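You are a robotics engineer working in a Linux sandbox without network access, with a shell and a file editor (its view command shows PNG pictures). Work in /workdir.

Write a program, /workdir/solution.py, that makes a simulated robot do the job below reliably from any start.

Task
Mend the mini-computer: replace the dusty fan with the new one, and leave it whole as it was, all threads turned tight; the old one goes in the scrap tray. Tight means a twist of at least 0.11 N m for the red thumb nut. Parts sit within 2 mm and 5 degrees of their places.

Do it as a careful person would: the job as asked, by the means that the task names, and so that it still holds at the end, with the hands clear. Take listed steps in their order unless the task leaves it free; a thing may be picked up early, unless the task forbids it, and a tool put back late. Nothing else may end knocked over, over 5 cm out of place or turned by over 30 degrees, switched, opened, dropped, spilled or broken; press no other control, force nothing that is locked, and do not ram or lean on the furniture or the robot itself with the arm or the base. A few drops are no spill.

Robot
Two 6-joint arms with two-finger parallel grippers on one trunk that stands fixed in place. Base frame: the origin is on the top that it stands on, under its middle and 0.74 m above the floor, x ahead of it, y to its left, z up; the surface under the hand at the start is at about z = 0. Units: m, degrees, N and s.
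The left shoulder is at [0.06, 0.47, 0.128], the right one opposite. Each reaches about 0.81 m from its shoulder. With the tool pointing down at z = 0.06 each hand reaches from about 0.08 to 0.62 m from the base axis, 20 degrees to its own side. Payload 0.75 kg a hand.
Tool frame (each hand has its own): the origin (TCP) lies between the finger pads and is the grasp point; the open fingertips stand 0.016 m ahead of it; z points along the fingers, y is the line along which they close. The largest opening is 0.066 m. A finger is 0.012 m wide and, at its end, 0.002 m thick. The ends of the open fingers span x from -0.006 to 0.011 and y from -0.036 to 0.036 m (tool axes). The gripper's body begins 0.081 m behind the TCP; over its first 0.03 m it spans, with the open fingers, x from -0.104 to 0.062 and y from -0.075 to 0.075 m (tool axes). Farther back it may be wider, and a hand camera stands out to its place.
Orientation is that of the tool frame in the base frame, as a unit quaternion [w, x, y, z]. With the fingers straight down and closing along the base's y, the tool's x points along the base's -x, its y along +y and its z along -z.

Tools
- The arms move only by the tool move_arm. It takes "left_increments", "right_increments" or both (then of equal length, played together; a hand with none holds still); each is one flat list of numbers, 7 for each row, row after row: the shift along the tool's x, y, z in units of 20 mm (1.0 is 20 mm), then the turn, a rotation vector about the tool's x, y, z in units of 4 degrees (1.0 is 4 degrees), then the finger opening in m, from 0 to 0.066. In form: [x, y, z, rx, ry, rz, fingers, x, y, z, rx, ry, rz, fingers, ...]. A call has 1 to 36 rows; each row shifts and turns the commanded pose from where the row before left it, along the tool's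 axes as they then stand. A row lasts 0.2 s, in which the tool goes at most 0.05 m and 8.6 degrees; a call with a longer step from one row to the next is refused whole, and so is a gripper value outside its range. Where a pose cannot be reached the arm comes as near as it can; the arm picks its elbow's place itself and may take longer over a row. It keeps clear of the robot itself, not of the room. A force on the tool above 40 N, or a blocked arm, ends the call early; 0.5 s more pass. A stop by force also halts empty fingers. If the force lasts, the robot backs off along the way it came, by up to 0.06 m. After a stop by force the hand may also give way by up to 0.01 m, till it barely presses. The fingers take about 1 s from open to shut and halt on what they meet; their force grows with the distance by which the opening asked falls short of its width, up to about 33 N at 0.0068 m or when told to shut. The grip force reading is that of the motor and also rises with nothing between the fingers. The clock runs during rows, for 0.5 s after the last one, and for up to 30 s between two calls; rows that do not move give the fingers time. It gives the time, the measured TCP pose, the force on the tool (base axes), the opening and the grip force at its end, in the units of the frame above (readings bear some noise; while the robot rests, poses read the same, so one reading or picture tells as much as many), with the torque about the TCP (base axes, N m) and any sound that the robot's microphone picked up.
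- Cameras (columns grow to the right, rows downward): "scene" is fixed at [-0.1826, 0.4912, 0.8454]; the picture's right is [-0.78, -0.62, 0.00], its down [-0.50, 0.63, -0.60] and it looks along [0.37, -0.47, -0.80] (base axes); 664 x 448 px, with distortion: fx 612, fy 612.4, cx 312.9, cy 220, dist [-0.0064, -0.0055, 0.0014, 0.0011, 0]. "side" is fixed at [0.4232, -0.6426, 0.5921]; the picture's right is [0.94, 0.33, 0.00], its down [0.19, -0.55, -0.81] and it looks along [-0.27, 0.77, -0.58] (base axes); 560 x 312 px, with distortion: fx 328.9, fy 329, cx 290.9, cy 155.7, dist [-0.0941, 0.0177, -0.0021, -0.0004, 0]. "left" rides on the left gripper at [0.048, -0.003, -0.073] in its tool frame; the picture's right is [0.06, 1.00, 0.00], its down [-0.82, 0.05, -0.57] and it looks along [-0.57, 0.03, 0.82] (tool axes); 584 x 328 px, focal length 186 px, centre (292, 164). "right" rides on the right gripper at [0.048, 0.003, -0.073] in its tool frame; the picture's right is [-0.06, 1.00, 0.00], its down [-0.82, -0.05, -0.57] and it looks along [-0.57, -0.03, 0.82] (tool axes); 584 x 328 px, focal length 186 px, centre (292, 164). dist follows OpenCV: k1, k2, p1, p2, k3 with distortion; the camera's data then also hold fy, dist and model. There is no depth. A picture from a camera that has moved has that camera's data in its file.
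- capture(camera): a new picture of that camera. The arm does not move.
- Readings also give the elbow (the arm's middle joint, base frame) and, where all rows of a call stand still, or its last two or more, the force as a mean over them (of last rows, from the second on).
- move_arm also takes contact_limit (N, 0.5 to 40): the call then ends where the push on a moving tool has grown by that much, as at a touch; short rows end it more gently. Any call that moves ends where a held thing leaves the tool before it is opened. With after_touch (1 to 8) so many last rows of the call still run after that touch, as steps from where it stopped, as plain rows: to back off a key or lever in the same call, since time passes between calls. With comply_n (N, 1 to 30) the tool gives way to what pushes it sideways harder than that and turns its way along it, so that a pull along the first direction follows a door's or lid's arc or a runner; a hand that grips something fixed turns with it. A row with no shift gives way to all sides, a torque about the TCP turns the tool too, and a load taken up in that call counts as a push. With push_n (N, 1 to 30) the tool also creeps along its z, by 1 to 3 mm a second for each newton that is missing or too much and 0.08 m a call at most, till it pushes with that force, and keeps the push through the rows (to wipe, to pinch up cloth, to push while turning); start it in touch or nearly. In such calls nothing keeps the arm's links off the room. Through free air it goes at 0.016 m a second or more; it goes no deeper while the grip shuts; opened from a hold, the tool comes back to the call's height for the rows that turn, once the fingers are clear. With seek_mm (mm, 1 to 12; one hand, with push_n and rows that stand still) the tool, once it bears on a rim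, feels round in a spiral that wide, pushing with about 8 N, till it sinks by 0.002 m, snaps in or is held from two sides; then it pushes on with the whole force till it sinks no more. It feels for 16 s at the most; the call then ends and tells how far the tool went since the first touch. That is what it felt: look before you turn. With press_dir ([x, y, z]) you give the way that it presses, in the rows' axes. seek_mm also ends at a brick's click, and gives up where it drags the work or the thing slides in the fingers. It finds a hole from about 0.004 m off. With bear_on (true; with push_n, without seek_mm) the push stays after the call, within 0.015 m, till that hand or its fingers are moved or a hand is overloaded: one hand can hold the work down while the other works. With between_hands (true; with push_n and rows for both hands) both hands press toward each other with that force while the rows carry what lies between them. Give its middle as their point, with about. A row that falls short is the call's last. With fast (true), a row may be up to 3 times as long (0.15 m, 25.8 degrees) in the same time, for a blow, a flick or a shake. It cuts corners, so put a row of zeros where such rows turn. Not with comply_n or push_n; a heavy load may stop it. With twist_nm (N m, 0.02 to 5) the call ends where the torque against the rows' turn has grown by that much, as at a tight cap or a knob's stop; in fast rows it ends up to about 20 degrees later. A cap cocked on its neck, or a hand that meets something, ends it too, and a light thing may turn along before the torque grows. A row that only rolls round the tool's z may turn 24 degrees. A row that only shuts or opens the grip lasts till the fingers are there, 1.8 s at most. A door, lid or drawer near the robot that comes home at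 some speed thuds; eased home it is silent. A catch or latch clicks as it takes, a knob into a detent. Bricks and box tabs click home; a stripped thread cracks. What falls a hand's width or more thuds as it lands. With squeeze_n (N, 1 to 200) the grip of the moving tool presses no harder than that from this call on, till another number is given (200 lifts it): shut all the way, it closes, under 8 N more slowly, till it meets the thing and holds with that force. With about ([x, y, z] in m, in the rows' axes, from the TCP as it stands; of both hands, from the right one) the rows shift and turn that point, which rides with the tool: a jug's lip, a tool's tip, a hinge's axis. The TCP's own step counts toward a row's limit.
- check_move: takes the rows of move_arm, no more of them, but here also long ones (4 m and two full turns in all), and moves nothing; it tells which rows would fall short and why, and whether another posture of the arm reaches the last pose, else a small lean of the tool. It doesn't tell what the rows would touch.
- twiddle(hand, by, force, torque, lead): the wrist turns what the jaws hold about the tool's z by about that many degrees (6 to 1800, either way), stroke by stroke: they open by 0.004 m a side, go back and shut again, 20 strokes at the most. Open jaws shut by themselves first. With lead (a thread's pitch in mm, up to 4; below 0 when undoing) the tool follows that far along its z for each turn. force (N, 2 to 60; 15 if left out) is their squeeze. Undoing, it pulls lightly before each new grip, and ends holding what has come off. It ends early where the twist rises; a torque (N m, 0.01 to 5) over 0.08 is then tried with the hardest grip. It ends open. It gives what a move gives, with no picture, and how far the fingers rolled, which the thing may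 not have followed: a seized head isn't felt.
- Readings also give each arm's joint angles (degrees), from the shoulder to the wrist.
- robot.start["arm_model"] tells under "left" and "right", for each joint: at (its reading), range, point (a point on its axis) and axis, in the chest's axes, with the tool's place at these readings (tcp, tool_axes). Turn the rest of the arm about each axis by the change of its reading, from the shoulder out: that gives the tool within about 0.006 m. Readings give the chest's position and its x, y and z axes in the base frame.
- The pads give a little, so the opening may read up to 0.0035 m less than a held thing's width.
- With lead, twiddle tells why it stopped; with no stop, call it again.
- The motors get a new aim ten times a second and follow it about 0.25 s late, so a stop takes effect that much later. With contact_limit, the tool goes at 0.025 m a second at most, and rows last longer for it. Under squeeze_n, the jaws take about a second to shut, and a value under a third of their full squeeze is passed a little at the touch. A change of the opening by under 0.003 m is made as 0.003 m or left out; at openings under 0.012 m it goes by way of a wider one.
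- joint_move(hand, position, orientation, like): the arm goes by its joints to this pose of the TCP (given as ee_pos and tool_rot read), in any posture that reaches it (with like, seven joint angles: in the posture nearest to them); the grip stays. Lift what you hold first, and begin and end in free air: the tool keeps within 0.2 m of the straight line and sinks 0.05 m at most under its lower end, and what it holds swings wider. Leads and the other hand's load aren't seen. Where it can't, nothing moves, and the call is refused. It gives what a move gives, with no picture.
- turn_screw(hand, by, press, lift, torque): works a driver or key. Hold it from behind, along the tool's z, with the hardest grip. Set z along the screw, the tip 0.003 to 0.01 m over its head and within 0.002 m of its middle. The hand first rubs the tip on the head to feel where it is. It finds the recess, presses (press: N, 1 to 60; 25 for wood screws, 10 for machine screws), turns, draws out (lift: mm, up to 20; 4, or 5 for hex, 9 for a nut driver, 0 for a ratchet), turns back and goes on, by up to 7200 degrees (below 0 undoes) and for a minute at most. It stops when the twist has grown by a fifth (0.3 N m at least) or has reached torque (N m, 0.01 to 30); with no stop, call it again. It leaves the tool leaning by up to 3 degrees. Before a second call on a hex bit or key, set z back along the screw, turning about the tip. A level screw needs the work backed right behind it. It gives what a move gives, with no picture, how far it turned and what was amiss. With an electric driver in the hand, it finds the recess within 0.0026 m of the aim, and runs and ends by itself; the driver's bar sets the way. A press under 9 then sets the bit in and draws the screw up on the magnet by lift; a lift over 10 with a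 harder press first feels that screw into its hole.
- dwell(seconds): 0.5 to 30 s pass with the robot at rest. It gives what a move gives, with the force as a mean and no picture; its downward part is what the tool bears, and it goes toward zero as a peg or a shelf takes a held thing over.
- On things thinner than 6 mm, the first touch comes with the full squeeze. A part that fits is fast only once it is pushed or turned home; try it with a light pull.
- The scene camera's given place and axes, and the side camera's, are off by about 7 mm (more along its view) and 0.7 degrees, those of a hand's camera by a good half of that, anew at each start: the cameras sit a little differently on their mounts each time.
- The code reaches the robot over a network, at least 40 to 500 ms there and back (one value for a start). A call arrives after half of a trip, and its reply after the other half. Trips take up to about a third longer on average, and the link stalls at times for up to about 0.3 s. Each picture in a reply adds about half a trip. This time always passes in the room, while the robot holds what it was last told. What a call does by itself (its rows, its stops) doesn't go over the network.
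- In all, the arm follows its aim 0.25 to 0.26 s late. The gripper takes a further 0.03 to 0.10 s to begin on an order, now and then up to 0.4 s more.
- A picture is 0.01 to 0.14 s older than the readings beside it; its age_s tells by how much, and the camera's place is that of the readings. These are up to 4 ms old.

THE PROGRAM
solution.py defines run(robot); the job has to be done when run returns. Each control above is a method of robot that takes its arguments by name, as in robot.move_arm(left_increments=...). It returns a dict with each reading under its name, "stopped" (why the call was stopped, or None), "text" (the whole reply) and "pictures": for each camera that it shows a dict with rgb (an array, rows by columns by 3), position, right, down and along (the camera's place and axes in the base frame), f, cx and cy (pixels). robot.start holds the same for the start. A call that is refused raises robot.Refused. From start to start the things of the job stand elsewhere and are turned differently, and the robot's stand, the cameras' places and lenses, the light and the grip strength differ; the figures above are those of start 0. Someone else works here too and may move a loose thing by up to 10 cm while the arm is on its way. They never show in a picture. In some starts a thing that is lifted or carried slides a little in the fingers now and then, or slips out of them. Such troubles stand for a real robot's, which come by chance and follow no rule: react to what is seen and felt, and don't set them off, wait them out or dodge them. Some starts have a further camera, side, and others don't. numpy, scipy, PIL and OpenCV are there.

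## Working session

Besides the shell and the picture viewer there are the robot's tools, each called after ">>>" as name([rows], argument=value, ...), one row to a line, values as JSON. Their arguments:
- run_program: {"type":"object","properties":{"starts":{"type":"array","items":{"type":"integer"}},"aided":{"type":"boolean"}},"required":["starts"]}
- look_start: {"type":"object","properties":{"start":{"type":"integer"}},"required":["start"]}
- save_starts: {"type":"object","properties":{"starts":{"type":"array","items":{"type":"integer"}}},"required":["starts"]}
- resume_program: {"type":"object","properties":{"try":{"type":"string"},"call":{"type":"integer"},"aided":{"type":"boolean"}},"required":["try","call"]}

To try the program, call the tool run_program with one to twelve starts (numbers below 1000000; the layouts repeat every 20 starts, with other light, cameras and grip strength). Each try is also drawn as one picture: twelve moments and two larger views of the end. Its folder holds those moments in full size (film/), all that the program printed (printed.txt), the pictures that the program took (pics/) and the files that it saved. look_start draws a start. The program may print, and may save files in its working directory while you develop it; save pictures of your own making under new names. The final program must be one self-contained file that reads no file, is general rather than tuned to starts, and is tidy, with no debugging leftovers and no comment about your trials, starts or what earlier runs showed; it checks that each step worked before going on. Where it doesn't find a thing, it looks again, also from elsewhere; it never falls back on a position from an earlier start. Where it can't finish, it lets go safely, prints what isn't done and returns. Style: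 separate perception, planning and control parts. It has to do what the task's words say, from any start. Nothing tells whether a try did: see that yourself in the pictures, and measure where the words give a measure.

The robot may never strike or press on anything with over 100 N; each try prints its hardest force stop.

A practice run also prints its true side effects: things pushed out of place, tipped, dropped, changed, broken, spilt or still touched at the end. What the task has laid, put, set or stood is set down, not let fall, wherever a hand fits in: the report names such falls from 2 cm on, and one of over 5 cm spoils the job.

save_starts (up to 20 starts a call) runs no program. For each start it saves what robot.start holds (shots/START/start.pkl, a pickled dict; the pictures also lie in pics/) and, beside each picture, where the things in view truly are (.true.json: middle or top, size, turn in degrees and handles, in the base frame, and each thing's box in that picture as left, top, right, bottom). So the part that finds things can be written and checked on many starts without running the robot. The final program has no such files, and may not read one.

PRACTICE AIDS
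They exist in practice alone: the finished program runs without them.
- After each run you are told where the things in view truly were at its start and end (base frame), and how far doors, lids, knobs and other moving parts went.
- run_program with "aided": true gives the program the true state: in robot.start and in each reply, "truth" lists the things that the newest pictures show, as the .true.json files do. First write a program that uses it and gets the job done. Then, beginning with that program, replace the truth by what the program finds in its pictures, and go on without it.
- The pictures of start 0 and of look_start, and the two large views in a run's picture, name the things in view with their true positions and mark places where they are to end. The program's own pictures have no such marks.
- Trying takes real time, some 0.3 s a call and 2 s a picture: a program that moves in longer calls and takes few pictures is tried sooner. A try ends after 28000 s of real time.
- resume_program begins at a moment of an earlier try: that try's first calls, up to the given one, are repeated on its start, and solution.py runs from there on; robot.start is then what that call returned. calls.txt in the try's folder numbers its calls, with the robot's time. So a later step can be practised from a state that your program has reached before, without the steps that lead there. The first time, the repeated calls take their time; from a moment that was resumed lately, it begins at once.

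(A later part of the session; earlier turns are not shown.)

```bash
cd /workdir && cat src/c_planning.py src/d_control.py
```

```text
# ---------------------------------------------------------------------------------------------------------------------
# Planning
# ---------------------------------------------------------------------------------------------------------------------

TURNING_JOINTS = [0, 1, 3, 4, 5, 6]
SHOULDER, ELBOW, WRIST, ROLL = 1, 2, [3, 4, 5], 5


class Linkage:
    """The kinematics of one arm, from the robot's own model of it."""

    def __init__(self, model, chest):
        self.home = np.radians(model["at"])[TURNING_JOINTS]
        self.limits = np.radians(model["range"])[TURNING_JOINTS]
        self.axes = unit(np.array(model["axis"])[TURNING_JOINTS]) @ chest[:3, :3].T
        self.pivots = carry(chest, np.array(model["point"])[TURNING_JOINTS])
        self.home_tool = chest @ pose(nearest_rotation(model["tool_axes"]), model["tcp"])
        self.roll_sense = np.sign(self.axes[ROLL] @ self.home_tool[:3, 2])
        self.axes[ROLL], self.pivots[ROLL] = self.roll_sense * self.home_tool[:3, 2], self.home_tool[:3, 3]

    def tool_and_jacobian(self, joints):
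        moved, axes, pivots = np.eye(4), [], []
        for axis, pivot, angle in zip(self.axes, self.pivots, joints - self.home):
            axes.append(moved[:3, :3] @ axis)
            pivots.append(carry(moved, pivot))
            turn = rotation_by(axis * angle)
            moved = moved @ pose(turn, pivot - turn @ pivot)
        tool = moved @ self.home_tool
        return tool, np.c_[np.cross(axes, tool[:3, 3] - pivots), axes].T

    def tool(self, joints):
        return self.tool_and_jacobian(joints)[0]

    def solve(self, goal, joints):
        for _ in range(30):
            tool, jacobian = self.tool_and_jacobian(joints)
            error = offset_between(goal, tool)
            if abs(error).max() < 1e-6:
                break
            step = np.linalg.solve(jacobian.T @ jacobian + 1e-7 * np.eye(6), jacobian.T @ error)
            joints = joints + step * min(1.0, 0.3 / abs(step).max())
        return joints

    def path(self, first, last, pace):
        """Joint angles, one set a row, that take the tool along a straight line and ease in and out."""
        poses = [self.tool(first + (last - first) * share) for share in np.linspace(0, 1, 9)]
        turn = sum(np.linalg.norm(offset_between(*pair)[3:]) for pair in zip(poses, poses[1:]))
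        start, way = poses[0][:3, 3], (poses[-1] - poses[0])[:3, 3]
        count = math.ceil(max(np.linalg.norm(way) / pace, math.degrees(turn) / 7.5, 0.1))
        speeds = np.r_[0.25, 0.75, np.ones(count - 2), 0.75, 0.25] if count > 2 else np.ones(count)
        result = []
        for share in np.cumsum(speeds) / speeds.sum():
            joints = first + (last - first) * share
            result.append(self.solve(pose(self.tool(joints)[:3, :3], start + way * share), joints))
        return result

    def bearing(self, frame):
        away = frame[:3, 3] - self.pivots[0]
        return math.degrees(math.atan2(away[1], away[0]))

    def posture(self, goal):
        """The joint angles, elbow up, that put the tool at a goal."""
        joints = np.radians([self.axes[0, 2] * self.bearing(goal), 20, 75, 0, 85, 0])
        joints[ROLL] = self.roll_sense * rotation_vector(inverse(self.tool(joints)) @ goal)[2]
        return (self.solve(goal, joints) + math.pi) % (2 * math.pi) - math.pi

    def upright(self, frame, height, roll=0.0):
        """The tool pointing down above a frame, with the wrist rolled by an angle about the tool's z."""
        return pointing_down(frame[0, 3], frame[1, 3], frame[2, 3] + height, self.bearing(frame) - roll)

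    def ease(self, goal):
        """How comfortably a goal is reached, in degrees of spare joint travel; below zero it is out of reach."""
        joints = self.posture(goal)
        if abs(offset_between(goal, self.tool(joints))).max() > MM:
            return -90.0
        spare = np.degrees(np.minimum(joints - self.limits[:, 0], self.limits[:, 1] - joints))
        return float(min(spare[ELBOW] - 20, 3 * (spare.min() - 5), 50))

    def suits(self, goal, least):
        """Whether a goal is reached with some ease, and with the elbow not so far back that it might meet a wall."""
        return self.ease(goal) >= least and self.posture(goal)[SHOULDER] > math.radians(-17)

    def within_reach(self, goal, least):
        """The goal, drawn toward the middle of the arm's range as far as it takes to suit the arm."""
        away = (goal[:3, 3] - self.pivots[0]) * (1, 1, 0)
        drawn = (pose(None, share * (0.35 * unit(away) - away)) @ goal for share in np.linspace(0, 1, 41))
        return next((frame for frame in drawn if self.suits(frame, least)), goal)

    def covers(self, places, least):
        """At which places on the table the upright tool works with some ease, both low down and raised."""
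        radii, ahead = np.arange(0.15, 0.7, 0.01), unit(X * 0.2 - self.pivots[0] * (0, 1, 0))
        suited = [all(self.suits(self.upright(level(*(self.pivots[0] + radius * ahead)[:2]), height), least)
                      for height in (0.02, 0.13)) for radius in radii]
        return np.interp(np.linalg.norm(places - self.pivots[0, :2], axis=1), radii, suited, 0, 0) > 0.5


def rows_between(first, last):
    """The shifts and turns, in move_arm's units and within its limits, that lead from one tool pose to another."""
    step = inverse(first) @ last
    shift, turn = step[:3, 3], np.degrees(rotation_vector(step))
    only_rolls = max(np.linalg.norm(shift), np.linalg.norm(turn[:2])) < 1e-6
    if only_rolls and abs(turn[2]) < 23.5:
        return [[0, 0, 0, 0, 0, turn[2] / 4]]
    count = math.ceil(max(np.linalg.norm(shift) / 0.048, np.linalg.norm(turn) / 8.4))
    return [[*shift @ rotation_by(np.radians(turn) * row / count) / 0.02 / count, *turn / 4 / count]
            for row in range(count)]


def with_fewest_joints(effect, change):
    """A change of joint angles with much the same effect that spares the big, sticky joints where it can."""
    for used in (WRIST, [0] + WRIST, [ELBOW] + WRIST, [0, ELBOW] + WRIST):
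        smaller = np.zeros(6)
        smaller[used] = np.linalg.lstsq(effect[:, used], effect @ change, rcond=None)[0]
        if np.linalg.norm(effect @ (change - smaller)) < 0.7:
            return smaller
    return change


class Bench:
    """A map of where the bare table has been seen. What hides a wide piece of it is taken to be tall."""

    CELL, TRUNK, WIDE, BERTH = 5 * MM, 0.05, 0.085, 0.10
    XS, YS = np.arange(-0.2, 0.65, CELL), np.arange(-0.55, 0.55, CELL)
    PLACES = grid(XS, YS)

    def __init__(self):
        self.bare = np.zeros((len(self.XS), len(self.YS)), bool)
        self.from_tall = np.zeros(self.bare.shape)

    def distance_to(self, mask):
        return cv2.distanceTransform((~mask).astype(np.uint8), cv2.DIST_L2, 5) * self.CELL

    def add(self, view):
        table = view.colour_maps(self.XS, self.YS, 0.0)[1]["table"].astype(np.uint8)
        self.bare |= cv2.morphologyEx(cv2.medianBlur(table, 3), cv2.MORPH_OPEN, np.ones((5, 5), np.uint8)) > 0

    def under(self, footprints):
        """The cells that lie under some things, each given by its corners."""
        mask = np.zeros(self.bare.shape, np.uint8)
        for corners in footprints:
            cv2.fillConvexPoly(mask, cv2.convexHull(self.cells(corners)[:, ::-1]), 1)
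        return mask > 0

    def find_tall_things(self, low_footprints):
        tall = self.distance_to(self.bare | self.under(low_footprints)) > self.WIDE
        self.from_tall = np.minimum(self.distance_to(tall) - self.WIDE, np.hypot(self.XS[:, None], self.YS) - self.TRUNK)

    def cells(self, points):
        index = ((points[..., :2] - self.PLACES[0]) / self.CELL).round().astype(np.int32)
        return index.clip(0, np.array(self.bare.shape) - 1)

    def elbow_room(self, points):
        """How far each point lies from the nearest tall thing; below zero it is inside one."""
        return self.from_tall[tuple(np.moveaxis(self.cells(points), -1, 0))]

    def detour(self, start, goal, linkage):
        """The places to pass between two frames so as to keep away from tall things: none, or one."""
        ends, places = np.array([start[:2, 3], goal[:2, 3]]), self.PLACES[::7]
        shares, needed = np.linspace(0, 1, 25)[:, None, None], min(self.BERTH, *self.elbow_room(ends)) - 0.015
        if self.elbow_room(ends[0] + shares * (ends[1] - ends[0])).min() > needed:
            return []
        room = np.min([self.elbow_room(end + shares * (places - end)) for end in ends], (0, 1))
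        length = sum(np.linalg.norm(places - end, axis=1) for end in ends)
        good = (room > needed) & linkage.covers(places, 6)
        return [level(*places[good][length[good].argmin()])] if good.any() else []

    def spot(self, radius, near, footprints, linkages):
        """A roomy place near a frame where a thing of some radius can stand within the arms' reach, or None."""
        room = self.distance_to(~np.pad(self.bare[1:-1, 1:-1], 1) | self.under(footprints)).ravel() - radius
        merit = np.minimum(room, 0.04) - 0.08 * np.linalg.norm(self.PLACES - near[:2, 3], axis=1)
        for ease, margin in ((18, 0.015), (12, 0.01), (8, 0.0)):
            good = (room > margin) & (self.from_tall.ravel() > self.BERTH - 0.015 + margin)
            good &= np.all([linkage.covers(self.PLACES, ease) for linkage in linkages], 0)
            if good.any():
                return level(*self.PLACES[np.where(good, merit, -1).argmax()])
        return None


class Part:
    """How a part is held, and where it belongs in the computer's frame.

    It meets its pins or stud with its `guide` point when it is `entry` above its seat. `play` is how far it may lie
    from where it is thought to be in the fingers. In setting it down the hand may go `overrun` lower than expected.
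    """

    def __init__(self, shape, seat, grips, width, opening, squeeze, play, entry, guide=(0, 0, 0), overrun=0.012):
        self.shape, self.seat, self.grips, self.play, self.overrun = shape, seat, grips, play, overrun
        self.width, self.opening, self.squeeze, self.entry, self.guide = width, opening, squeeze, entry, guide

    def variants(self, frame):
        """The poses of the part that are as good as this one."""
        return [frame @ level(yaw=yaw) for yaw in range(0, 360, self.shape.symmetry or 30)]

    def nearest_variant(self, frame, other):
        if not self.shape.symmetry:
            return frame @ level(yaw=turn_between(other, frame))
        return min(self.variants(frame), key=lambda variant: abs(turn_between(other, variant)))


def fan_part(shape):
    return Part(shape, level(x=-0.016, z=0.023), [pointing_down(z=0.020)], width=0.050, opening=0.066, squeeze=18,
                play=Slack((3 * MM, MM, 2 * MM), (2, 4, 2)), entry=0.012)


THE_OLD_FAN, THE_NEW_FAN = fan_part(OLD_FAN), fan_part(NEW_FAN)
THE_LID = Part(LID, level(z=0.027), [pointing_down(-0.008, 0, 0.042, 180), pointing_down(-0.022, 0, 0.042, 0)],
               width=0.043, opening=0.060, squeeze=25, play=Slack((3 * MM, MM, 2 * MM), (2, 4, 2)), entry=0.010,
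               guide=(0.040, 0, 0.021))
THE_NUT = Part(NUT, level(x=0.040, z=0.054), [pointing_down(z=0.0215)], width=0.020, opening=0.036, squeeze=30,
               play=Slack((3 * MM, MM, 2 * MM), 0.5), entry=0.004, overrun=0.006)


# ---------------------------------------------------------------------------------------------------------------------
# Control
# ---------------------------------------------------------------------------------------------------------------------

Tolerance = namedtuple("Tolerance", "across height turn")
ROUGH = Tolerance(8 * MM, 5 * MM, 2.5)
NEAR = Tolerance(2 * MM, 2.5 * MM, 1.2)
FINE = Tolerance(0.8 * MM, 1.3 * MM, 0.8)
Load = namedtuple("Load", "part frame")


class Setback(Exception):
    """Something did not turn out as planned; the job looks again and retries."""


class Arm:
    """One arm with its gripper and camera.

    Its joints stick, so each command leads its joint by the friction last met in that direction. Its readings are
    off by nearly constant joint offsets, which it learns by looking at things that stand level on the table.
    """

    OPEN = 0.066
    LEAD = np.radians([[0.1, 0.0, 0.35, 0.1, 0.2, 0.2], [-0.1, -1.6, -0.6, -0.1, -0.2, -0.2]])
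    LEAD_RANGE = np.radians([0.3, 1.3, 1.2, 0.6, 0.9, 0.8])

    def __init__(self, robot, side, bench):
        start = robot.start
        self.robot, self.side, self.bench, self.sign = robot, side, bench, 1 if side == "left" else -1
        self.linkage = Linkage(start["arm_model"][side],
                               pose(nearest_rotation(start["chest axes"]), start["chest position"]))
        self.offset, self.doubt = np.zeros(6), np.diag(np.radians([0.0, 0.6, 0.6, 3.0, 2.5, 0.0]) ** 2)
        self.lead, self.opening = self.LEAD.copy(), self.OPEN
        self.mount = self.load = None
        self.read(start)
        self.resync()

    def read(self, reply):
        self.reply = {name[len(self.side) + 1:]: value for name, value in reply.items() if name.startswith(self.side)}
        self.gap = self.reply["finger_gap"]
        self.reading = pose(Rotation.from_quat(np.roll(self.reply["tool_rot"], -1)).as_matrix(), self.reply["ee_pos"])
        self.joints = self.linkage.solve(self.reading, np.radians(self.reply["joint angles"])[TURNING_JOINTS])
        self.tool, self.jacobian = self.linkage.tool_and_jacobian(self.joints + self.offset)
        self.time = reply["t"]  # dev

    def resync(self):
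        """Set the robot's commanded pose to the measured one."""
        self.command = self.joints
        try:
            self.read(self.robot.joint_move(hand=self.side, position=self.reply["ee_pos"],
                                            orientation=self.reply["tool_rot"], like=self.reply["joint angles"]))
        except self.robot.Refused:
            note("resync refused")  # dev
            self.read(self.robot.dwell(seconds=0.5))

    # Seeing

    def look(self):
        """A picture from the hand, with the fingers and the load masked."""
        view = View(self.robot.capture(camera=self.side)["pictures"][self.side])
        mount = self.mount
        if mount is None:
            found = camera_mount(view, self.reading, self.gap)
            mount = self.mount = found.frame if found.share > 0.7 else None
            note("mount", found.share, found.frame)  # dev
        if mount is None:
            mount = inverse(self.reading) @ view.camera
        view.camera = self.tool @ mount
        hide_fingers(view, self.tool, self.gap)
        keep(self, view)  # dev
        if self.load:
            self.follow_load(view.placed(mount))
            view.hide(view.project(self.load.part.shape.corners(self.tool @ self.load.frame)))
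        return view

    def follow_load(self, view):
        part, frame = self.load
        if not self.holds(part):
            raise Setback(f"the {part.shape.name} slipped from the fingers")
        found = locate(view, part.shape, frame, part.play, radius=0, enough=0.55)
        note("held", part.shape.name, round(found.share, 2), found.count, found.frame)  # dev
        if found.share > 0.4:
            self.load = Load(part, found.frame)

    def learn_level(self, frame):
        """Refine the joint offsets by a thing seen at this pose that truly stands level; gives its corrected pose."""
        arm, jacobian = frame[:3, 3] - self.tool[:3, 3], self.jacobian
        effect = np.array([jacobian[2] + arm[1] * jacobian[3] - arm[0] * jacobian[4], jacobian[3], jacobian[4]])
        error = np.r_[-frame[2, 3], np.cross(frame[:3, 2], Z)[:2]]
        doubt = self.doubt + np.diag(np.radians([0, 0.05, 0.05, 0.05, 0.05, 0]) ** 2)
        gain = doubt @ effect.T @ np.linalg.inv(effect @ doubt @ effect.T + np.diag([0.5 * MM, 0.002, 0.002]) ** 2)
        relative = inverse(self.tool) @ frame
        self.offset, self.doubt = self.offset + gain @ error, doubt - gain @ effect @ doubt
        self.tool, self.jacobian = self.linkage.tool_and_jacobian(self.joints + self.offset)
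        return self.tool @ relative

    # Moving

    def play(self, commands, **options):
        """Take the commanded pose through these joint angles, a row each; gives False if a twist limit ended it."""
        poses = [self.linkage.tool(joints) for joints in [self.command, *commands]]
        rows = [row + [self.opening] for pair in zip(poses, poses[1:]) for row in rows_between(*pair)]
        for first in range(0, len(rows), 36):
            increments = [float(number) for row in rows[first:first + 36] for number in row]
            reply = self.robot.move_arm(**{self.side + "_increments": increments}, **options)
            self.read(reply)
            if reply["stopped"] or "out of reach" in reply["text"]:
                note(brief(reply))  # dev
                self.resync()
                if "twist_nm" in options and "torque" in str(reply["stopped"]):
                    return False
                raise Setback(f"the {self.side} arm stopped short: {reply['stopped'] or 'out of reach'}")
        self.command = commands[-1]
        return True

    def steer(self, change, pace):
        """Turn the joints by these angles with the tool on a straight line, each command ahead by its friction."""
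        track = [self.joints] + self.linkage.path(self.joints, self.joints + change, pace)
        lead, ways, commands = self.command - self.joints, np.full(6, -1), []
        for before, after in zip(track, track[1:]):
            moving = (abs(after - before) > 2e-4 / len(track)) & ((abs(change) > 2e-4) | (len(track) > 4))
            ways = np.where(moving, after < before, ways)
            lead = np.where(moving, self.lead[ways, range(6)], lead)
            if not commands:
                commands.append(self.command + 0.8 * (before + lead - self.command))
            commands.append(after + lead)
        self.play(commands + commands[-1:] * 2)
        for joint in np.flatnonzero((ways >= 0) & ((ways == 1) == (change < 0)) & (abs(change) > 2e-4)):
            usual, most = self.LEAD[ways[joint], joint], self.LEAD_RANGE[joint]
            self.lead[ways[joint], joint] = usual + np.clip((self.command - self.joints)[joint] - usual, -most, most)

    def go(self, goal, tolerance=ROUGH, pace=0.035):
        if tolerance is ROUGH:
            goal = self.linkage.within_reach(goal, 0)
        if self.linkage.ease(goal) < -12:
            raise Setback(f"the {self.side} arm cannot reach there")
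        target = self.linkage.posture(goal) - self.offset
        scale = np.r_[tolerance.across, tolerance.across, tolerance.height, np.radians([tolerance.turn] * 3)]
        for count in range(6):
            effect, change = self.jacobian / scale[:, None], target - self.joints
            if np.linalg.norm(effect @ change) < 1.3:
                break
            self.steer(with_fewest_joints(effect, change), pace)
        count and note("go", count, goal[:3, 3] / MM, "err", offset_between(goal, self.tool), lead=self)  # dev
        if np.linalg.norm((goal - self.tool)[:3, 3]) > 0.015:
            raise Setback(f"something is in the way of the {self.side} arm")

    def lift(self, height):
        """Go straight up, slowly, so that the load or the fingers come clear."""
        self.go(raised(self.tool, height), NEAR._replace(across=4 * MM, height=4 * MM, turn=2.5), pace=0.005)

    def rise_to(self, height):
        if self.tool[2, 3] < height - 5 * MM:
            self.go(self.above(self.tool, height - self.tool[2, 3]), pace=0.015)

    def clearance(self):
        """The height at which the fingers and the load pass over all the low things on the table."""
        return 0.083 + (self.load.part.shape.corners(self.load.frame)[:, 2].max() if self.load else 0.019)

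    def fly(self, goal, tolerance=ROUGH):
        """Go to a pose; if it is not close by, keep away from tall things and come to it from above."""
        if apart(goal, self.tool) > 0.02 or abs(turn_between(goal, self.tool)) > 12:
            self.rise_to(self.clearance())
            height = max(goal[2, 3], self.clearance())
            for place in self.bench.detour(self.tool, goal, self.linkage):
                note("detour", place)  # dev
                self.go(self.linkage.upright(place, height, self.rolled()))
            self.go(raised(goal, height - goal[2, 3]))
        self.go(goal, tolerance, pace=0.012)

    def above(self, frame, height):
        """The pose that points down at a frame from some height with the wrist rolled as it is."""
        return pointing_down(*frame[:3, 3] + height * Z, yaw_of(self.tool) + 180)

    def roll(self, angle, **options):
        """Turn the tool about its own z, clockwise seen from above; tells whether it went all the way."""
        count = max(1, math.ceil(abs(angle) / 22))
        turn = np.eye(6)[ROLL] * self.linkage.roll_sense * math.radians(angle)
        return self.play([self.command + turn * (row + 1) / count for row in range(count)], **options)

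    def rolled(self):
        return self.linkage.roll_sense * math.degrees(self.joints[ROLL])

    def wring(self):
        """Roll on in small steps; gives the twist, in N m, that the wrist has to exert after each."""
        twists = []
        for _ in range(8):
            self.roll(6)
            twists.append(-self.reading[:3, 2] @ self.reply["moment"])
            note("wring", twists[-1], math.degrees((self.command - self.joints)[ROLL]), self.gap / MM)  # dev
        return twists

    def relax(self):
        """Put each command in the middle of its friction, so that the arm neither presses nor creeps."""
        self.play(self.linkage.path(self.command, self.joints + self.lead.mean(0), 0.03))

    def aim(self, point, target, turn):
        """Set the wrist so that sinking takes a point of the load to a target, and turn the load about the vertical.

        The wrist is shaken into place with a dying swing, which beats its friction.
        """
        held, heading, used = carry(inverse(self.tool), point), level(yaw=turn) @ self.tool, [SHOULDER] + WRIST
        centre, swing = self.command.copy(), np.zeros(6)
        centre[WRIST], swing[WRIST] = (self.joints + self.lead.mean(0))[WRIST], math.radians(1)
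        for count in range(7):
            point = carry(self.tool, held)
            shifts = self.jacobian[:3] + np.cross(self.jacobian[3:].T, point - self.tool[:3, 3]).T
            turn = math.radians(turn_between(heading, self.tool))
            change = np.zeros(6)
            change[used] = np.linalg.solve(np.vstack([shifts, self.jacobian[5]])[:, used], np.r_[target - point, turn])
            change[SHOULDER] = 0
            miss = max(np.linalg.norm(shifts @ change), 0.05 * abs(turn))
            note("aim", count, "miss", shifts @ change / MM, "turn", math.degrees(turn), lead=self)  # dev
            if count == 6 or (count and miss < (0.25 + 0.12 * count) * MM):
                return
            centre = centre + change
            sizes = np.repeat([0.8, -0.68, 0.57, -0.47, 0.38, -0.3, 0.23, -0.17, 0.12, -0.08, 0.04, 0.0], 2)
            self.play([centre + size * swing for size in sizes])

    def lean(self):
        """By how many degrees the shoulder's command bears down beyond its friction."""
        return math.degrees((self.command - self.joints - self.lead[0])[SHOULDER])

    def sink(self, height, lean=1.0, straight=False):
        """Lower the tool to a height by the shoulder, or till it bears on something; tells whether it got there."""
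        while self.tool[2, 3] > height and self.lean() < lean:
            before, command = self.joints[SHOULDER], self.command.copy()
            step = min(self.tool[2, 3] - height + 2 * MM, 4 * MM) / -self.jacobian[2, SHOULDER]
            command[SHOULDER] += step - math.radians(min(0.0, self.lean() + 0.3))
            if straight and self.lean() < 0.4:
                sideways = self.jacobian[[0, 1, 5]]
                command[WRIST] -= np.linalg.solve(sideways[:, WRIST], sideways[:, SHOULDER] * step)
            self.play(self.linkage.path(self.command, command, 3 * MM) + [command])
            if self.joints[SHOULDER] - before > 0.7 * step:
                self.lead[0, SHOULDER] = (self.command - self.joints)[SHOULDER]
            note("sink", self.tool[:3, 3] / MM, "to", height / MM, "lean", self.lean(), self.reply["contact_force"])  # dev
        return self.tool[2, 3] <= height

    def stir(self, radius):
        """Move the tool round a widening and narrowing spiral by the wrist, to find a hole or settle a part."""
        lateral = np.linalg.pinv(self.jacobian[[0, 1, 5]][:, WRIST])[:, :2]
        commands = np.tile(self.command, (36, 1))
        sizes = radius * np.interp(np.arange(36), [0, 24, 34], [0.2, 1, 0])
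        commands[:, WRIST] += sizes[:, None] * np.tile(ring(1, 9)[:, :2], (4, 1)) @ lateral.T
        self.play(list(commands))
        note("stir", radius / MM, self.tool[:3, 3] / MM, "lean", self.lean())  # dev

    # Gripping

    def open(self, opening=OPEN):
        self.load = None
        if abs(opening - self.opening) > MM:
            self.opening = opening
            self.play([self.command] * 2)

    def grasp(self, part, squeeze):
        self.relax()
        self.opening = 0.0
        self.play([self.command] * 2, squeeze_n=squeeze)
        note("shut", self.gap / MM, self.reply["finger_force"], self.tool[:3, 3] / MM)  # dev
        if not self.holds(part):
            raise Setback(f"the fingers missed the {part.shape.name}")

    def holds(self, part):
        return self.opening == 0 and -4.5 * MM < self.gap - part.width < 2.5 * MM
```

```bash
cd /workdir && cat src/e_job.py
```

```text
# ---------------------------------------------------------------------------------------------------------------------
# The job
# ---------------------------------------------------------------------------------------------------------------------

LOOSE, LEANING = Slack(15 * MM, (5, 5, 10)), Slack((15 * MM, 15 * MM, 10 * MM), (12, 12, 15))
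STANDING, ON_TABLE = Slack((20 * MM, 20 * MM, MM), (1, 1, 20)), Slack((10 * MM, 10 * MM, 0.2 * MM), (0.2, 0.2, 10))
ON_STUD = Slack((0.1 * MM, 0.1 * MM, 4 * MM), 0.3)
STROKE = 320
NUT_HOME, NUT_NEARLY_OFF = 0.0509, 0.0524
PROOF_TWIST = 0.15


class Scene:
    """What is known of the things on the table, and the means to learn more."""

    def __init__(self, robot):
        self.robot = robot
        self.bench = Bench()
        self.arms = [Arm(robot, side, self.bench) for side in ("left", "right")]
        self.out = list(self.arms)
        self.where, self.lost = {}, {CASE, NEW_FAN, SCRAP_TRAY}
        self.fitted = {THE_NUT, THE_LID, THE_OLD_FAN}
        self.close_up = None

    def use(self, arm):
        """Take the other arms out of the way."""
        for other in self.out:
            if other is not arm:
                other.fly(other.linkage.upright(level(0.31, 0.42 * other.sign), 0.20))
        self.out = [arm] if arm else []

    def look_of(self, shape):
        """The shape that a thing shows now, and its pose in the thing's frame; the computer's depends on its state."""
        if shape is CASE and THE_LID in self.fitted:
            return CLOSED_LID if THE_NUT in self.fitted else LID, THE_LID.seat
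        return shape, np.eye(4)

    def overviews(self):
        """Pictures of the table, batch by batch: from the fixed cameras, then from the hands as they look round."""
        self.use(None)
        yield [View(self.robot.capture(camera=name)["pictures"][name]) for name in fixed_cameras(self.robot)]
        for x, y in ((0.25, 0.15), (0.12, 0.22)):
            for arm in self.arms:
                self.use(arm)
                for roll in (0, 120, -120):
                    arm.fly(arm.linkage.upright(level(x, y * arm.sign), 0.22, roll))
                    yield [arm.look()]

    def search_in(self, views, shape):
        seen, seat = self.look_of(shape)
        leans = shape in (NEW_FAN, OLD_FAN)
        frame = search(views, seen, 0.006 if leans else seat[2, 3], LEANING if leans else STANDING,
                       possible=lambda guess: self.bench.elbow_room(guess[:3, 3]) > -0.7 * shape.size[0])
        note("spot", shape.name, frame)  # dev
        if frame is not None:
            self.where[shape] = frame if leans else levelled(frame, 0)
            self.lost.discard(shape)

    def place_of(self, shape):
        """Where a thing was last seen; a lost one is looked for."""
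        batches = self.overviews()
        while shape in self.lost:
            views = next(batches, None)
            if views is None:
                raise Setback(f"the {shape.name} is nowhere to be seen")
            self.search_in(views, shape)
        return self.where[shape]

    def footprints(self, but=None):
        return [shape.corners(frame) for shape, frame in self.where.items() if shape is not but]

    def pose_of(self, part):
        return self.place_of(CASE) @ part.seat if part in self.fitted else self.place_of(part.shape)

    def sight(self, arm, shape, slack, least):
        """A thing's pose in a new picture from a hand, which is kept as a close-up in the thing's own frame."""
        seen, seat = self.look_of(shape)
        view = arm.look()
        found = locate(view, seen, self.where[shape] @ seat, slack, radius=0.13, enough=least + 0.15)
        note("see", seen.name, round(found.share, 2), found.count, found.frame, truth=view)  # dev
        if found.share < least:
            self.lost.add(shape)
            raise Setback(f"the {shape.name} is not where it was")
        self.where[shape] = found.frame @ inverse(seat)
        self.close_up = view.placed(inverse(self.where[shape]) @ view.camera)
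        return self.where[shape]

    def see_computer(self, arm):
        self.where[CASE] = levelled(arm.learn_level(self.sight(arm, CASE, LOOSE, least=0.65)), 0)
        return self.where[CASE]

    def see(self, arm, part):
        if part in self.fitted:
            return self.see_computer(arm) @ part.seat
        return self.sight(arm, part.shape, ON_TABLE if part is THE_NUT else LEANING, least=0.6)

    def see_nut_on_stud(self, arm):
        """The nut's pose on its stud, and its height in the computer."""
        case = self.see_computer(arm)
        found = locate(self.close_up, NUT, raised(THE_NUT.seat, -2 * MM), ON_STUD, radius=0, enough=0.6)
        note("nut", round(found.share, 2), found.frame)  # dev
        if found.share < 0.4:
            self.fitted.discard(THE_NUT)
            self.where[NUT] = case @ THE_NUT.seat
            raise Setback("the thumb nut is not on its stud")
        return case @ found.frame, found.frame[2, 3]


class Handler(Scene):
    """Picks parts up, sets them down and fits them into the computer."""

    def __init__(self, robot):
        super().__init__(robot)
        self.calibrated = []

    # Choosing hands, grips and spots

    def comfort(self, arm, goal):
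        """Rates a tool pose: well within reach, the gripper's body away from tall things, and the wrist unwound."""
        body = carry(goal, grid((-0.104, 0.062), (-0.06, 0.06), [-0.09]))
        crowding = max(0.0, 0.01 - self.bench.elbow_room(body).min())
        roll = abs(math.degrees(arm.linkage.posture(goal)[ROLL]))
        ease = min(arm.linkage.ease(goal), arm.linkage.ease(raised(goal, 0.06)))
        return ease if ease < 5 else max(5.0, min(ease, 35) - 400 * crowding - 0.03 * roll)

    def best_pose(self, arm, part, grip, frame, in_case):
        """Of the equal poses of a part, the one that is best to grip, as (comfort, pose)."""
        poses = part.variants(frame)[::2 if in_case and part.shape.symmetry == 90 else 1]
        return max(((self.comfort(arm, place @ grip), place) for place in poses), key=lambda entry: entry[0])

    def hand_for(self, part, goal=None, in_case=False):
        """The arm and grip that can take a part to its goal; if there is none, the other arm first passes it on."""
        options = [(arm, grip) for grip in part.grips for arm in self.arms]
        for _ in range(2):
            frame = self.pose_of(part)
            here = np.array([self.best_pose(arm, part, grip, frame, part in self.fitted)[0] for arm, grip in options])
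            there = here if goal is None else np.array([self.best_pose(arm, part, grip, goal, in_case)[0]
                                                        for arm, grip in options])
            both = np.minimum(here, there)
            note("hand for", part.shape.name, here, there)  # dev
            if both.max() >= 5:
                liking = [6 * (arm in self.out) + 15 * (grip is part.grips[0]) for arm, grip in options]
                return options[np.where(both >= 5, both + liking, 0).argmax()]
            (giver, grip), (taker, _) = options[here.argmax()], options[there.argmax()]
            if giver is taker:
                return options[both.argmax()]
            self.pick_up(giver, part, grip)
            self.set_aside(giver, taker)
        raise Setback(f"no hand can take the {part.shape.name} where it belongs")

    def spot_for(self, shape, near, arms):
        """A free place for a thing; the place where the lid will go is kept free while it is still on."""
        footprints = self.footprints(but=shape)
        radius, linkages = max(np.linalg.norm(shape.size[:2]) / 2, 0.04), [arm.linkage for arm in arms]
        spot = self.bench.spot(radius, near, footprints, linkages)
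        if shape is LID or THE_LID not in self.fitted:
            return spot
        kept = self.spot_for(LID, self.where[CASE], self.hand_for(THE_LID)[:1])
        beside = None if kept is None else self.bench.spot(radius, near, footprints + [carry(kept, ring(0.1, 16))], linkages)
        return spot if beside is None else beside

    # Picking up and setting down

    def call_on(self, arm):
        """Bring an arm into play; the first time it learns its own error from the computer."""
        if arm not in self.calibrated:
            case = self.place_of(CASE)
            self.use(arm)
            self.calibrated.append(arm)
            arm.fly(arm.linkage.within_reach(arm.linkage.upright(case, 0.15), 10))
            self.see_computer(arm)
        self.use(arm)

    def pick_up(self, arm, part, grip):
        self.pose_of(part)
        self.call_on(arm)
        arm.open()
        arm.fly(raised(self.best_pose(arm, part, grip, self.pose_of(part), part in self.fitted)[1] @ grip, 0.10))
        frame = self.best_pose(arm, part, grip, self.see(arm, part), part in self.fitted)[1]
        for standoff in (0.05, 0.025):
            above = frame @ grip @ level(z=-standoff)
            arm.fly(arm.linkage.within_reach(above, 0) if standoff > 0.03 else above, NEAR)
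            before, frame = frame, part.nearest_variant(self.see(arm, part), frame)
        if apart(before, frame) > 6 * MM:
            raise Setback(f"the {part.shape.name} has moved")
        arm.open(part.opening)
        arm.go(frame @ grip, FINE, pace=0.006)
        arm.grasp(part, part.squeeze)
        self.take(arm, part, inverse(arm.tool) @ frame)

    def take(self, arm, part, held):
        self.where[part.shape] = arm.tool @ held
        self.fitted.discard(part)
        arm.load = Load(part, held)
        arm.lift(0.02)
        arm.rise_to(arm.clearance())
        arm.look()

    def fetch(self, part, goal=None):
        arm, grip = self.hand_for(part, goal)
        self.pick_up(arm, part, grip)
        return arm

    def let_go(self, arm):
        part, held = arm.load
        arm.relax()
        self.where[part.shape] = arm.tool @ held
        arm.open(min(Arm.OPEN, part.width + 0.014))
        arm.lift(0.03)

    def set_down(self, arm, place):
        """Lower the load till the table or a tray bears it, let go, and look whether it stands there."""
        part = arm.load.part
        arm.fly(raised(place @ inverse(arm.load.frame), 0.045))
        arm.look()
        goal = place @ inverse(arm.load.frame)
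        arm.go(raised(goal, 0.010), NEAR, pace=0.008)
        arm.sink(goal[2, 3] - part.overrun, lean=0.8)
        if arm.tool[2, 3] > goal[2, 3] + 0.007:
            self.bench.bare[tuple(self.bench.cells(carry(place, ring(0.02, 8))).T)] = False
            raise Setback(f"something lies where the {part.shape.name} was to go")
        self.let_go(arm)
        self.where[part.shape] = levelled(self.where[part.shape], place[2, 3])
        return self.see(arm, part)

    def set_aside(self, arm, taker=None):
        """Put the load on the bare table, within the reach of the arm that is to take it up again."""
        part, held = arm.load
        spot = self.spot_for(part.shape, arm.tool, {arm, taker or arm})
        note("spot for", part.shape.name, spot)  # dev
        if spot is None:
            raise Setback(f"there is no room to put the {part.shape.name} down")
        tools = [arm.linkage.upright(spot, held[2, 3], roll) for roll in range(-120, 121, 20)]
        tool = max(tools, key=lambda tool: self.comfort(arm, tool) - 0.05 * abs(turn_between(tool, arm.tool)))
        self.set_down(arm, with_yaw(spot, yaw_of(tool @ held)))

    # Fitting

    def bring(self, part):
        """Fetch a part and hold it just above its pins or stud; gives the arm and the seat in the computer's frame."""
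        if apart(self.pose_of(part), self.place_of(CASE)) < 0.06 + part.shape.size[0] / 2:
            self.set_aside(self.fetch(part))
        arm, grip = self.hand_for(part, self.place_of(CASE) @ part.seat, in_case=True)
        self.call_on(arm)
        case = self.place_of(CASE)
        seat = self.best_pose(arm, part, grip, case @ part.seat, in_case=True)[1]
        if part is THE_NUT:
            seat = arm.linkage.upright(seat, grip[2, 3], -STROKE / 2) @ inverse(grip)
        seat = inverse(case) @ seat
        for height, tolerance in ((0.06, ROUGH), (0.025, NEAR), (0.015, NEAR)):
            arm.fly(raised(self.where[CASE] @ seat @ grip, height), tolerance)
            self.see_computer(arm)
        self.pick_up(arm, part, grip)
        for height, tolerance in ((0.035, ROUGH), (0.02, NEAR), (0.005, NEAR)):
            arm.fly(raised(self.where[CASE] @ seat @ inverse(arm.load.frame), part.entry + height), tolerance)
            self.check_below(arm, height)
        return arm, seat

    def check_below(self, arm, height):
        """Look at the computer past the load; the lid hides it, and goes by the look that was taken beforehand."""
        before = self.where[CASE]
        if arm.load.part is THE_LID:
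            arm.look()
        elif apart(self.see_computer(arm), before) > 3 * MM + height / 2:
            raise Setback("the computer has moved")

    def lower_into_place(self, arm, seat):
        """Thread the load onto its pins or stud from just above them, and lower it to its seat."""
        part, held = arm.load
        load, seat = arm.tool @ held, self.where[CASE] @ seat
        turn = turn_between(seat, load) if part.shape.symmetry else 0.0
        arm.aim(carry(load, part.guide), carry(raised(seat, part.entry), part.guide), turn)
        seated = arm.tool[2, 3] + seat[2, 3] - (arm.tool @ held)[2, 3]
        note("seated at", seated / MM)  # dev
        for radius in (1.5 * MM, 2.5 * MM, 3.5 * MM, None):
            if arm.sink(seated + max(part.entry - 4 * MM, 1.5 * MM)):
                break
            if radius is None:
                raise Setback(f"the {part.shape.name} did not go on")
            arm.stir(radius)
        for radius in (MM, 2 * MM, None):
            arm.sink(seated - part.overrun / 3, straight=True)
            if arm.tool[2, 3] < seated + 1.5 * MM or radius is None:
                break
            arm.stir(radius)
        note("placed", inverse(self.where[CASE]) @ arm.tool @ held)  # dev

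    def check_seat(self, part, found):
        """Count a part as fitted if this pose, in the computer's frame, is its seat."""
        error = inverse(part.nearest_variant(part.seat, found)) @ found
        note("sits", part.shape.name, error)  # dev
        if np.linalg.norm(error[:2, 3]) > 3 * MM or error[2, 3] > 1.8 * MM or max(tilt_of(error), abs(yaw_of(error))) > 3:
            raise Setback(f"the {part.shape.name} does not sit properly")
        self.fitted.add(part)

    # The thumb nut

    def reach_nut(self, roll):
        """Bring the better placed hand above the nut on its stud, with the wrist rolled to an angle."""
        nut = self.pose_of(THE_NUT)
        arm = max(self.arms, key=lambda arm: self.comfort(arm, arm.linkage.upright(nut, 0.02)) + 10 * (arm in self.out))
        self.call_on(arm)
        if apart(arm.tool, self.pose_of(THE_NUT)) > 3 * MM:
            arm.fly(arm.linkage.upright(self.pose_of(THE_NUT), 0.07))
            arm.roll(roll - arm.rolled())
            for height in (0.06, 0.042):
                arm.fly(arm.above(self.see(arm, THE_NUT), height), NEAR)
        return arm

    def grip_nut(self, arm, roll, squeeze, height=None):
        """Take hold of the nut, with the wrist rolled to an angle and on the stud's axis; gives the nut's height."""
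        arm.open(THE_NUT.opening)
        arm.roll(roll - arm.rolled())
        seen = self.see_nut_on_stud(arm)[1]
        nut = self.where[CASE] @ level(x=THE_NUT.seat[0, 3], z=height or seen)
        if apart(nut, arm.tool) > 6 * MM:
            raise Setback("the computer has moved")
        arm.go(arm.above(nut, THE_NUT.grips[0][2, 3]), FINE, pace=0.012)
        arm.grasp(THE_NUT, squeeze)
        return seen

    def unscrew(self):
        """Turn the nut till it is seen near the end of its thread, go on well past that end, and lift it off."""
        arm, height = self.reach_nut(STROKE / 2), 0.0
        for _ in range(10):
            height = self.grip_nut(arm, STROKE / 2, squeeze=30 if height < NUT_HOME - 0.7 * MM else 15)
            arm.roll(-STROKE)
            if height > NUT_NEARLY_OFF:
                break
        else:
            raise Setback("the thumb nut does not come undone")
        for squeeze in (15, THE_NUT.squeeze):
            self.grip_nut(arm, STROKE / 2, squeeze, THE_NUT.seat[2, 3])
            arm.roll(-STROKE)
        gripped, case = arm.tool, self.where[CASE]
        arm.lift(0.008)
        if self.sight(arm, CASE, LOOSE, least=0.5)[2, 3] > 3 * MM:
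            arm.go(gripped, NEAR, pace=0.004)
            raise Setback("the thumb nut is still on its thread")
        self.where[CASE] = case
        self.take(arm, THE_NUT, inverse(gripped) @ case @ THE_NUT.seat)
        return arm

    def recover(self):
        """Get to a safe state with empty hands, from which any step can start anew."""
        for arm in self.out:
            if arm.load and arm.holds(arm.load.part):
                arm.lift(0.02)
                self.place_of(CASE)
                self.use(arm)
                self.set_aside(arm)
            elif arm.load:
                self.where[arm.load.part.shape] = levelled(arm.tool @ arm.load.frame, 0.012)
            arm.relax()
            arm.open()
            arm.rise_to(0.13)


class Job(Handler):
    """The steps of the repair. Each one checks its own result and can be started anew after a setback."""

    def survey(self):
        first = [View(self.robot.start["pictures"][name]) for name in fixed_cameras(self.robot)]
        for views in self.overviews():
            for view in first + views:
                self.bench.add(view)
            self.bench.find_tall_things(self.footprints())
            for shape in list(self.lost):
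                self.search_in(first + views, shape)
            self.bench.find_tall_things(self.footprints())
            first = []
            if not self.lost and self.spot_for(LID, self.where[CASE], self.hand_for(THE_LID)[:1]) is not None:
                return
        if self.lost:
            raise Setback("not found: " + ", ".join(shape.name for shape in self.lost))

    def lay_new_fan_ready(self):
        self.hand_for(THE_NEW_FAN, self.place_of(CASE) @ THE_NEW_FAN.seat, in_case=True)

    def take_nut_off(self):
        self.set_aside(self.unscrew() if THE_NUT in self.fitted else self.fetch(THE_NUT))

    def take_lid_off(self):
        self.set_aside(self.fetch(THE_LID))

    def scrap_old_fan(self):
        part = THE_OLD_FAN
        arm = self.fetch(part, self.place_of(SCRAP_TRAY))
        for height in (0.12, 0.085):
            place = self.best_pose(arm, part, part.grips[0], self.where[SCRAP_TRAY] @ level(z=height, yaw=90), True)[1]
            arm.fly(place @ part.grips[0])
            self.where[SCRAP_TRAY] = levelled(self.sight(arm, SCRAP_TRAY, STANDING, least=0.6), 0)
        fan = self.set_down(arm, part.nearest_variant(raised(self.where[SCRAP_TRAY], 0.003), place))
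        note("in tray", inverse(self.where[SCRAP_TRAY]) @ fan)  # dev
        if apart(fan, self.where[SCRAP_TRAY]) > 0.025 or tilt_of(fan) > 10:
            raise Setback("the dusty fan does not lie in the scrap tray")

    def fit_new_fan(self):
        arm, seat = self.bring(THE_NEW_FAN)
        self.lower_into_place(arm, seat)
        self.let_go(arm)
        self.see_computer(arm)
        found = locate(self.close_up, NEW_FAN, seat, LOOSE, radius=0, enough=0.7)
        if found.share < 0.5:
            raise Setback("the new fan is not on its pins")
        self.check_seat(THE_NEW_FAN, found.frame)

    def put_lid_on(self):
        arm, seat = self.bring(THE_LID)
        self.lower_into_place(arm, seat)
        self.let_go(arm)
        self.check_seat(THE_LID, inverse(self.where[CASE]) @ self.see(arm, THE_LID))

    def put_nut_on(self):
        arm, seat = self.bring(THE_NUT)
        self.lower_into_place(arm, seat)
        arm.relax()
        arm.roll(STROKE)
        case = self.see_computer(arm)
        self.check_seat(THE_NUT, inverse(case) @ arm.tool @ arm.load.frame)
        arm.open(THE_NUT.opening)
        del self.where[NUT]
        self.see_nut_on_stud(arm)

    def tighten_nut(self):
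        """Run the nut down till the twist rises, then wring it, a little harder each time, till it proves tight."""
        if THE_NUT not in self.fitted:
            self.put_nut_on()
        arm = self.reach_nut(-STROKE / 2)
        arm.roll(-STROKE / 2 - arm.rolled())
        idle, squeeze, resists = np.median(arm.wring()), 22, False
        for _ in range(20):
            home = self.grip_nut(arm, -STROKE / 2, squeeze) < NUT_HOME
            if home and resists:
                twist = sorted(arm.wring())[-2] - idle
                note("twist", twist, "idle", idle)  # dev
                if twist > PROOF_TWIST:
                    return
                squeeze, resists = squeeze + 6, twist > 0.06
            else:
                resists = not arm.roll(STROKE, twist_nm=0.08)
                note("stroke to", arm.rolled(), arm.gap / MM)  # dev
        raise Setback("the thumb nut does not get tight")

    def withdraw(self):
        self.recover()
        self.use(None)

    def steps(self):
        return [self.survey, self.lay_new_fan_ready, self.take_nut_off, self.take_lid_off, self.scrap_old_fan,
                self.fit_new_fan, self.put_lid_on, self.put_nut_on, self.tighten_nut, self.withdraw]

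    def attempt(self, step):
        for count in range(5):
            try:
                if count:
                    self.recover()
                step()
                return True
            except (Setback, self.robot.Refused) as setback:
                note("SETBACK", setback)  # dev
                checkpoint(self, f"setback{_STATE['calls']}")  # dev
                print(f"{step.__name__}: {setback}")
        return False


def run(robot):
    job = Job(robot)
    for step in job.steps():
        checkpoint(job, step.__name__)  # dev
        if not job.attempt(step):
            return
```

```bash
cd /workdir && cat dev/hooks.py dev/build.py dev/sm.py; ls dev | tr '\n' ' '; ls runs | tr '\n' ' '
```

```text
import pickle, traceback, time as _time
np.set_printoptions(precision=2, suppress=True, linewidth=220)
_OUT = open('out.txt', 'w'); _VIEWS = []; _STATE = dict(calls=0, t=0.0, truth=[])
def _show(a):
    if isinstance(a, np.ndarray) and a.shape == (4, 4):
        R = a @ np.diag([-1.0, 1, -1, 1]) if a[2, 2] < 0 else a
        tilt = np.degrees(np.cross(Z, R[:3, 2]))[:2]
        return '<%.1f %.1f %.1f y%.1f t%.1f,%.1f>' % (*a[:3, 3] / MM, yaw_of(R), *tilt)
    if isinstance(a, np.ndarray) and a.shape == (6,) and abs(a).max() < 0.5 and _STATE.get('err'):
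        return str(np.r_[a[:3] / MM, np.degrees(a[3:])])
    if isinstance(a, (float, np.floating)): return '%.2f' % a
    return str(a)
def note(*a, lead=None, truth=None):
    _STATE['err'] = any(isinstance(x, str) and x == 'err' for x in a)
    s = ' '.join(_show(x) for x in a)
    if lead is not None: s = lead.side[0] + ' ' + s + ' cj %s' % np.degrees(lead.command - lead.joints)
    if truth is not None: s += ' v%d' % (len(_VIEWS) - 1)
    print('%d %.0f %s' % (_STATE['calls'], _STATE['t'], s), file=_OUT, flush=True)
def brief(r): return ' | '.join(l for l in r['text'].split('\n') if not l.startswith(('left_', 'right_', 'chest', 'truth')))[:400]
def keep(arm, view):
    _VIEWS.append(dict(picture=_STATE['picture'], camera=view.camera, tool=arm.tool.copy(), gap=arm.gap, mount=arm.mount, side=arm.side, call=_STATE['calls'],
                       joints=arm.joints.copy(), offset=arm.offset.copy(), load=arm.load and (arm.load.part.shape.name, arm.load.frame), truth=_STATE['truth']))
class Counting:
    def __init__(s, robot): s._robot = robot; s.start = robot.start; s.Refused = robot.Refused
    def __getattr__(s, name):
        def call(**kw):
            _STATE['calls'] += 1
            r = getattr(s._robot, name)(**kw)
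            if 't' in r: _STATE['t'] = r['t']
            if name == 'capture': _STATE['picture'] = r['pictures'][kw['camera']]; _STATE['truth'] = r.get('truth', [])
            return r
        return call
_NAMED = lambda: {k: v for k, v in globals().items() if isinstance(v, (Shape, Part))}
class _P(pickle.Pickler):
    def persistent_id(s, o):
        if isinstance(o, Counting): return 'robot'
        if isinstance(o, (Shape, Part)): return next(k for k, v in _NAMED().items() if v is o)
        if isinstance(o, type) and o.__name__ in globals() and globals()[o.__name__] is o and o.__module__ == __name__: return o.__name__
class _U(pickle.Unpickler):
    def persistent_load(s, k): return _STATE['robot'] if k == 'robot' else globals()[k]
def checkpoint(job, name):
    note('=== ' + name)
    try:
        with open('ck_%s.pkl' % name, 'wb') as f: _P(f).dump((job, _STATE['calls']))
    except Exception as e: note('checkpoint failed', e)
def restore(robot, run, name):
    with open('/workdir/runs/%s/ck_%s.pkl' % (run, name), 'rb') as f: job, _STATE['calls'] = _U(f).load()
    robot.start.setdefault('pictures', {}).update(scene=None, side=None)
    return job
_run = run
def run(robot):
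    robot = _STATE['robot'] = Counting(robot); t0 = _time.time()
    try: (experiment if 'experiment' in globals() else _run)(robot)
    except Exception: note(traceback.format_exc()); print(traceback.format_exc()[-300:])
    finally:
        note('end; real', _time.time() - t0); pickle.dump(_VIEWS, open('views.pkl', 'wb'))
"""build.py final | dev [experiment.py]"""
import sys,glob,re
src=''.join(open(f).read().rstrip('\n')+'\n\n\n' for f in sorted(glob.glob('/workdir/src/*.py'))).rstrip('\n')+'\n'
if sys.argv[1]=='final': src=''.join(l for l in src.splitlines(True) if not l.rstrip().endswith('# dev'))
else: src+=open('/workdir/dev/hooks.py').read()+''.join(open(f).read() for f in sys.argv[2:])
compile(src,'solution.py','exec'); open('/workdir/solution.py','w').write(src); print(len(src.splitlines()),'lines')
"""summary of runs: sm.py 023"""
import sys,glob,re
for d in sorted(glob.glob('/workdir/runs/%s_*'%sys.argv[1]),key=lambda d:int(d.split('start')[1])):
    L=open(d+'/out.txt').read().splitlines(); print('##',d.split('/')[-1],L[-1][:60]); step=''
    for l in L:
        if '===' in l and 'setback' not in l: step=l.split()[-1]
        if re.search('SETBACK|Error|Traceback|sits|twist|detour|stir|in tray|refused',l): print('  ',step[:12],l[:130])
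arm.py base.pkl build.py build.sh e1.py e2.py e3.py e4.py e5.py e6.py e7.py e8.py ex_lib.py fing.pkl hooks.py kin.pkl kin.py lg.py mont.py nl.py s1.py s2.py sm.py t1.py t10.py t11.py t12.py t13.py t14.py t15.py t16.py t17.py t18.py t19.py t2.py t20.py t21.py t22.py t23.py t24.py t25.py t26.py t27.py t28.py t29.py t3.py t30.py t31.py t32.py t33.py t34.py t35.py t36.py t37.py t38.py t39.py t4.py t40.py t41.py t42.py t43.py t5.py t6.py t6b.py t7.py t8.py t9.py vis.py x1.py x2.py x3.py 002_start0 003_start0 003_start1 003_start3 003_start7 003_start8 004_start0 004_start8 005_start0 006_start0 007_start0 007_start1 007_start8 008_start0 008_start8 009_start0 010_start0 011_start0 013_start0 014_start1 014_start2 015_start1 016_start1 017_start1 017_start2 017_start3 017_start4 018_start3 019_start3 020_start3 021_start3 022_start3 023_start10 023_start11 023_start5 023_start7 023_start8 023_start9 024_start10 024_start12 024_start13 024_start14 024_start15 024_start16 024_start17 024_start18 024_start19 024_start5 024_start7 024_start8 
```

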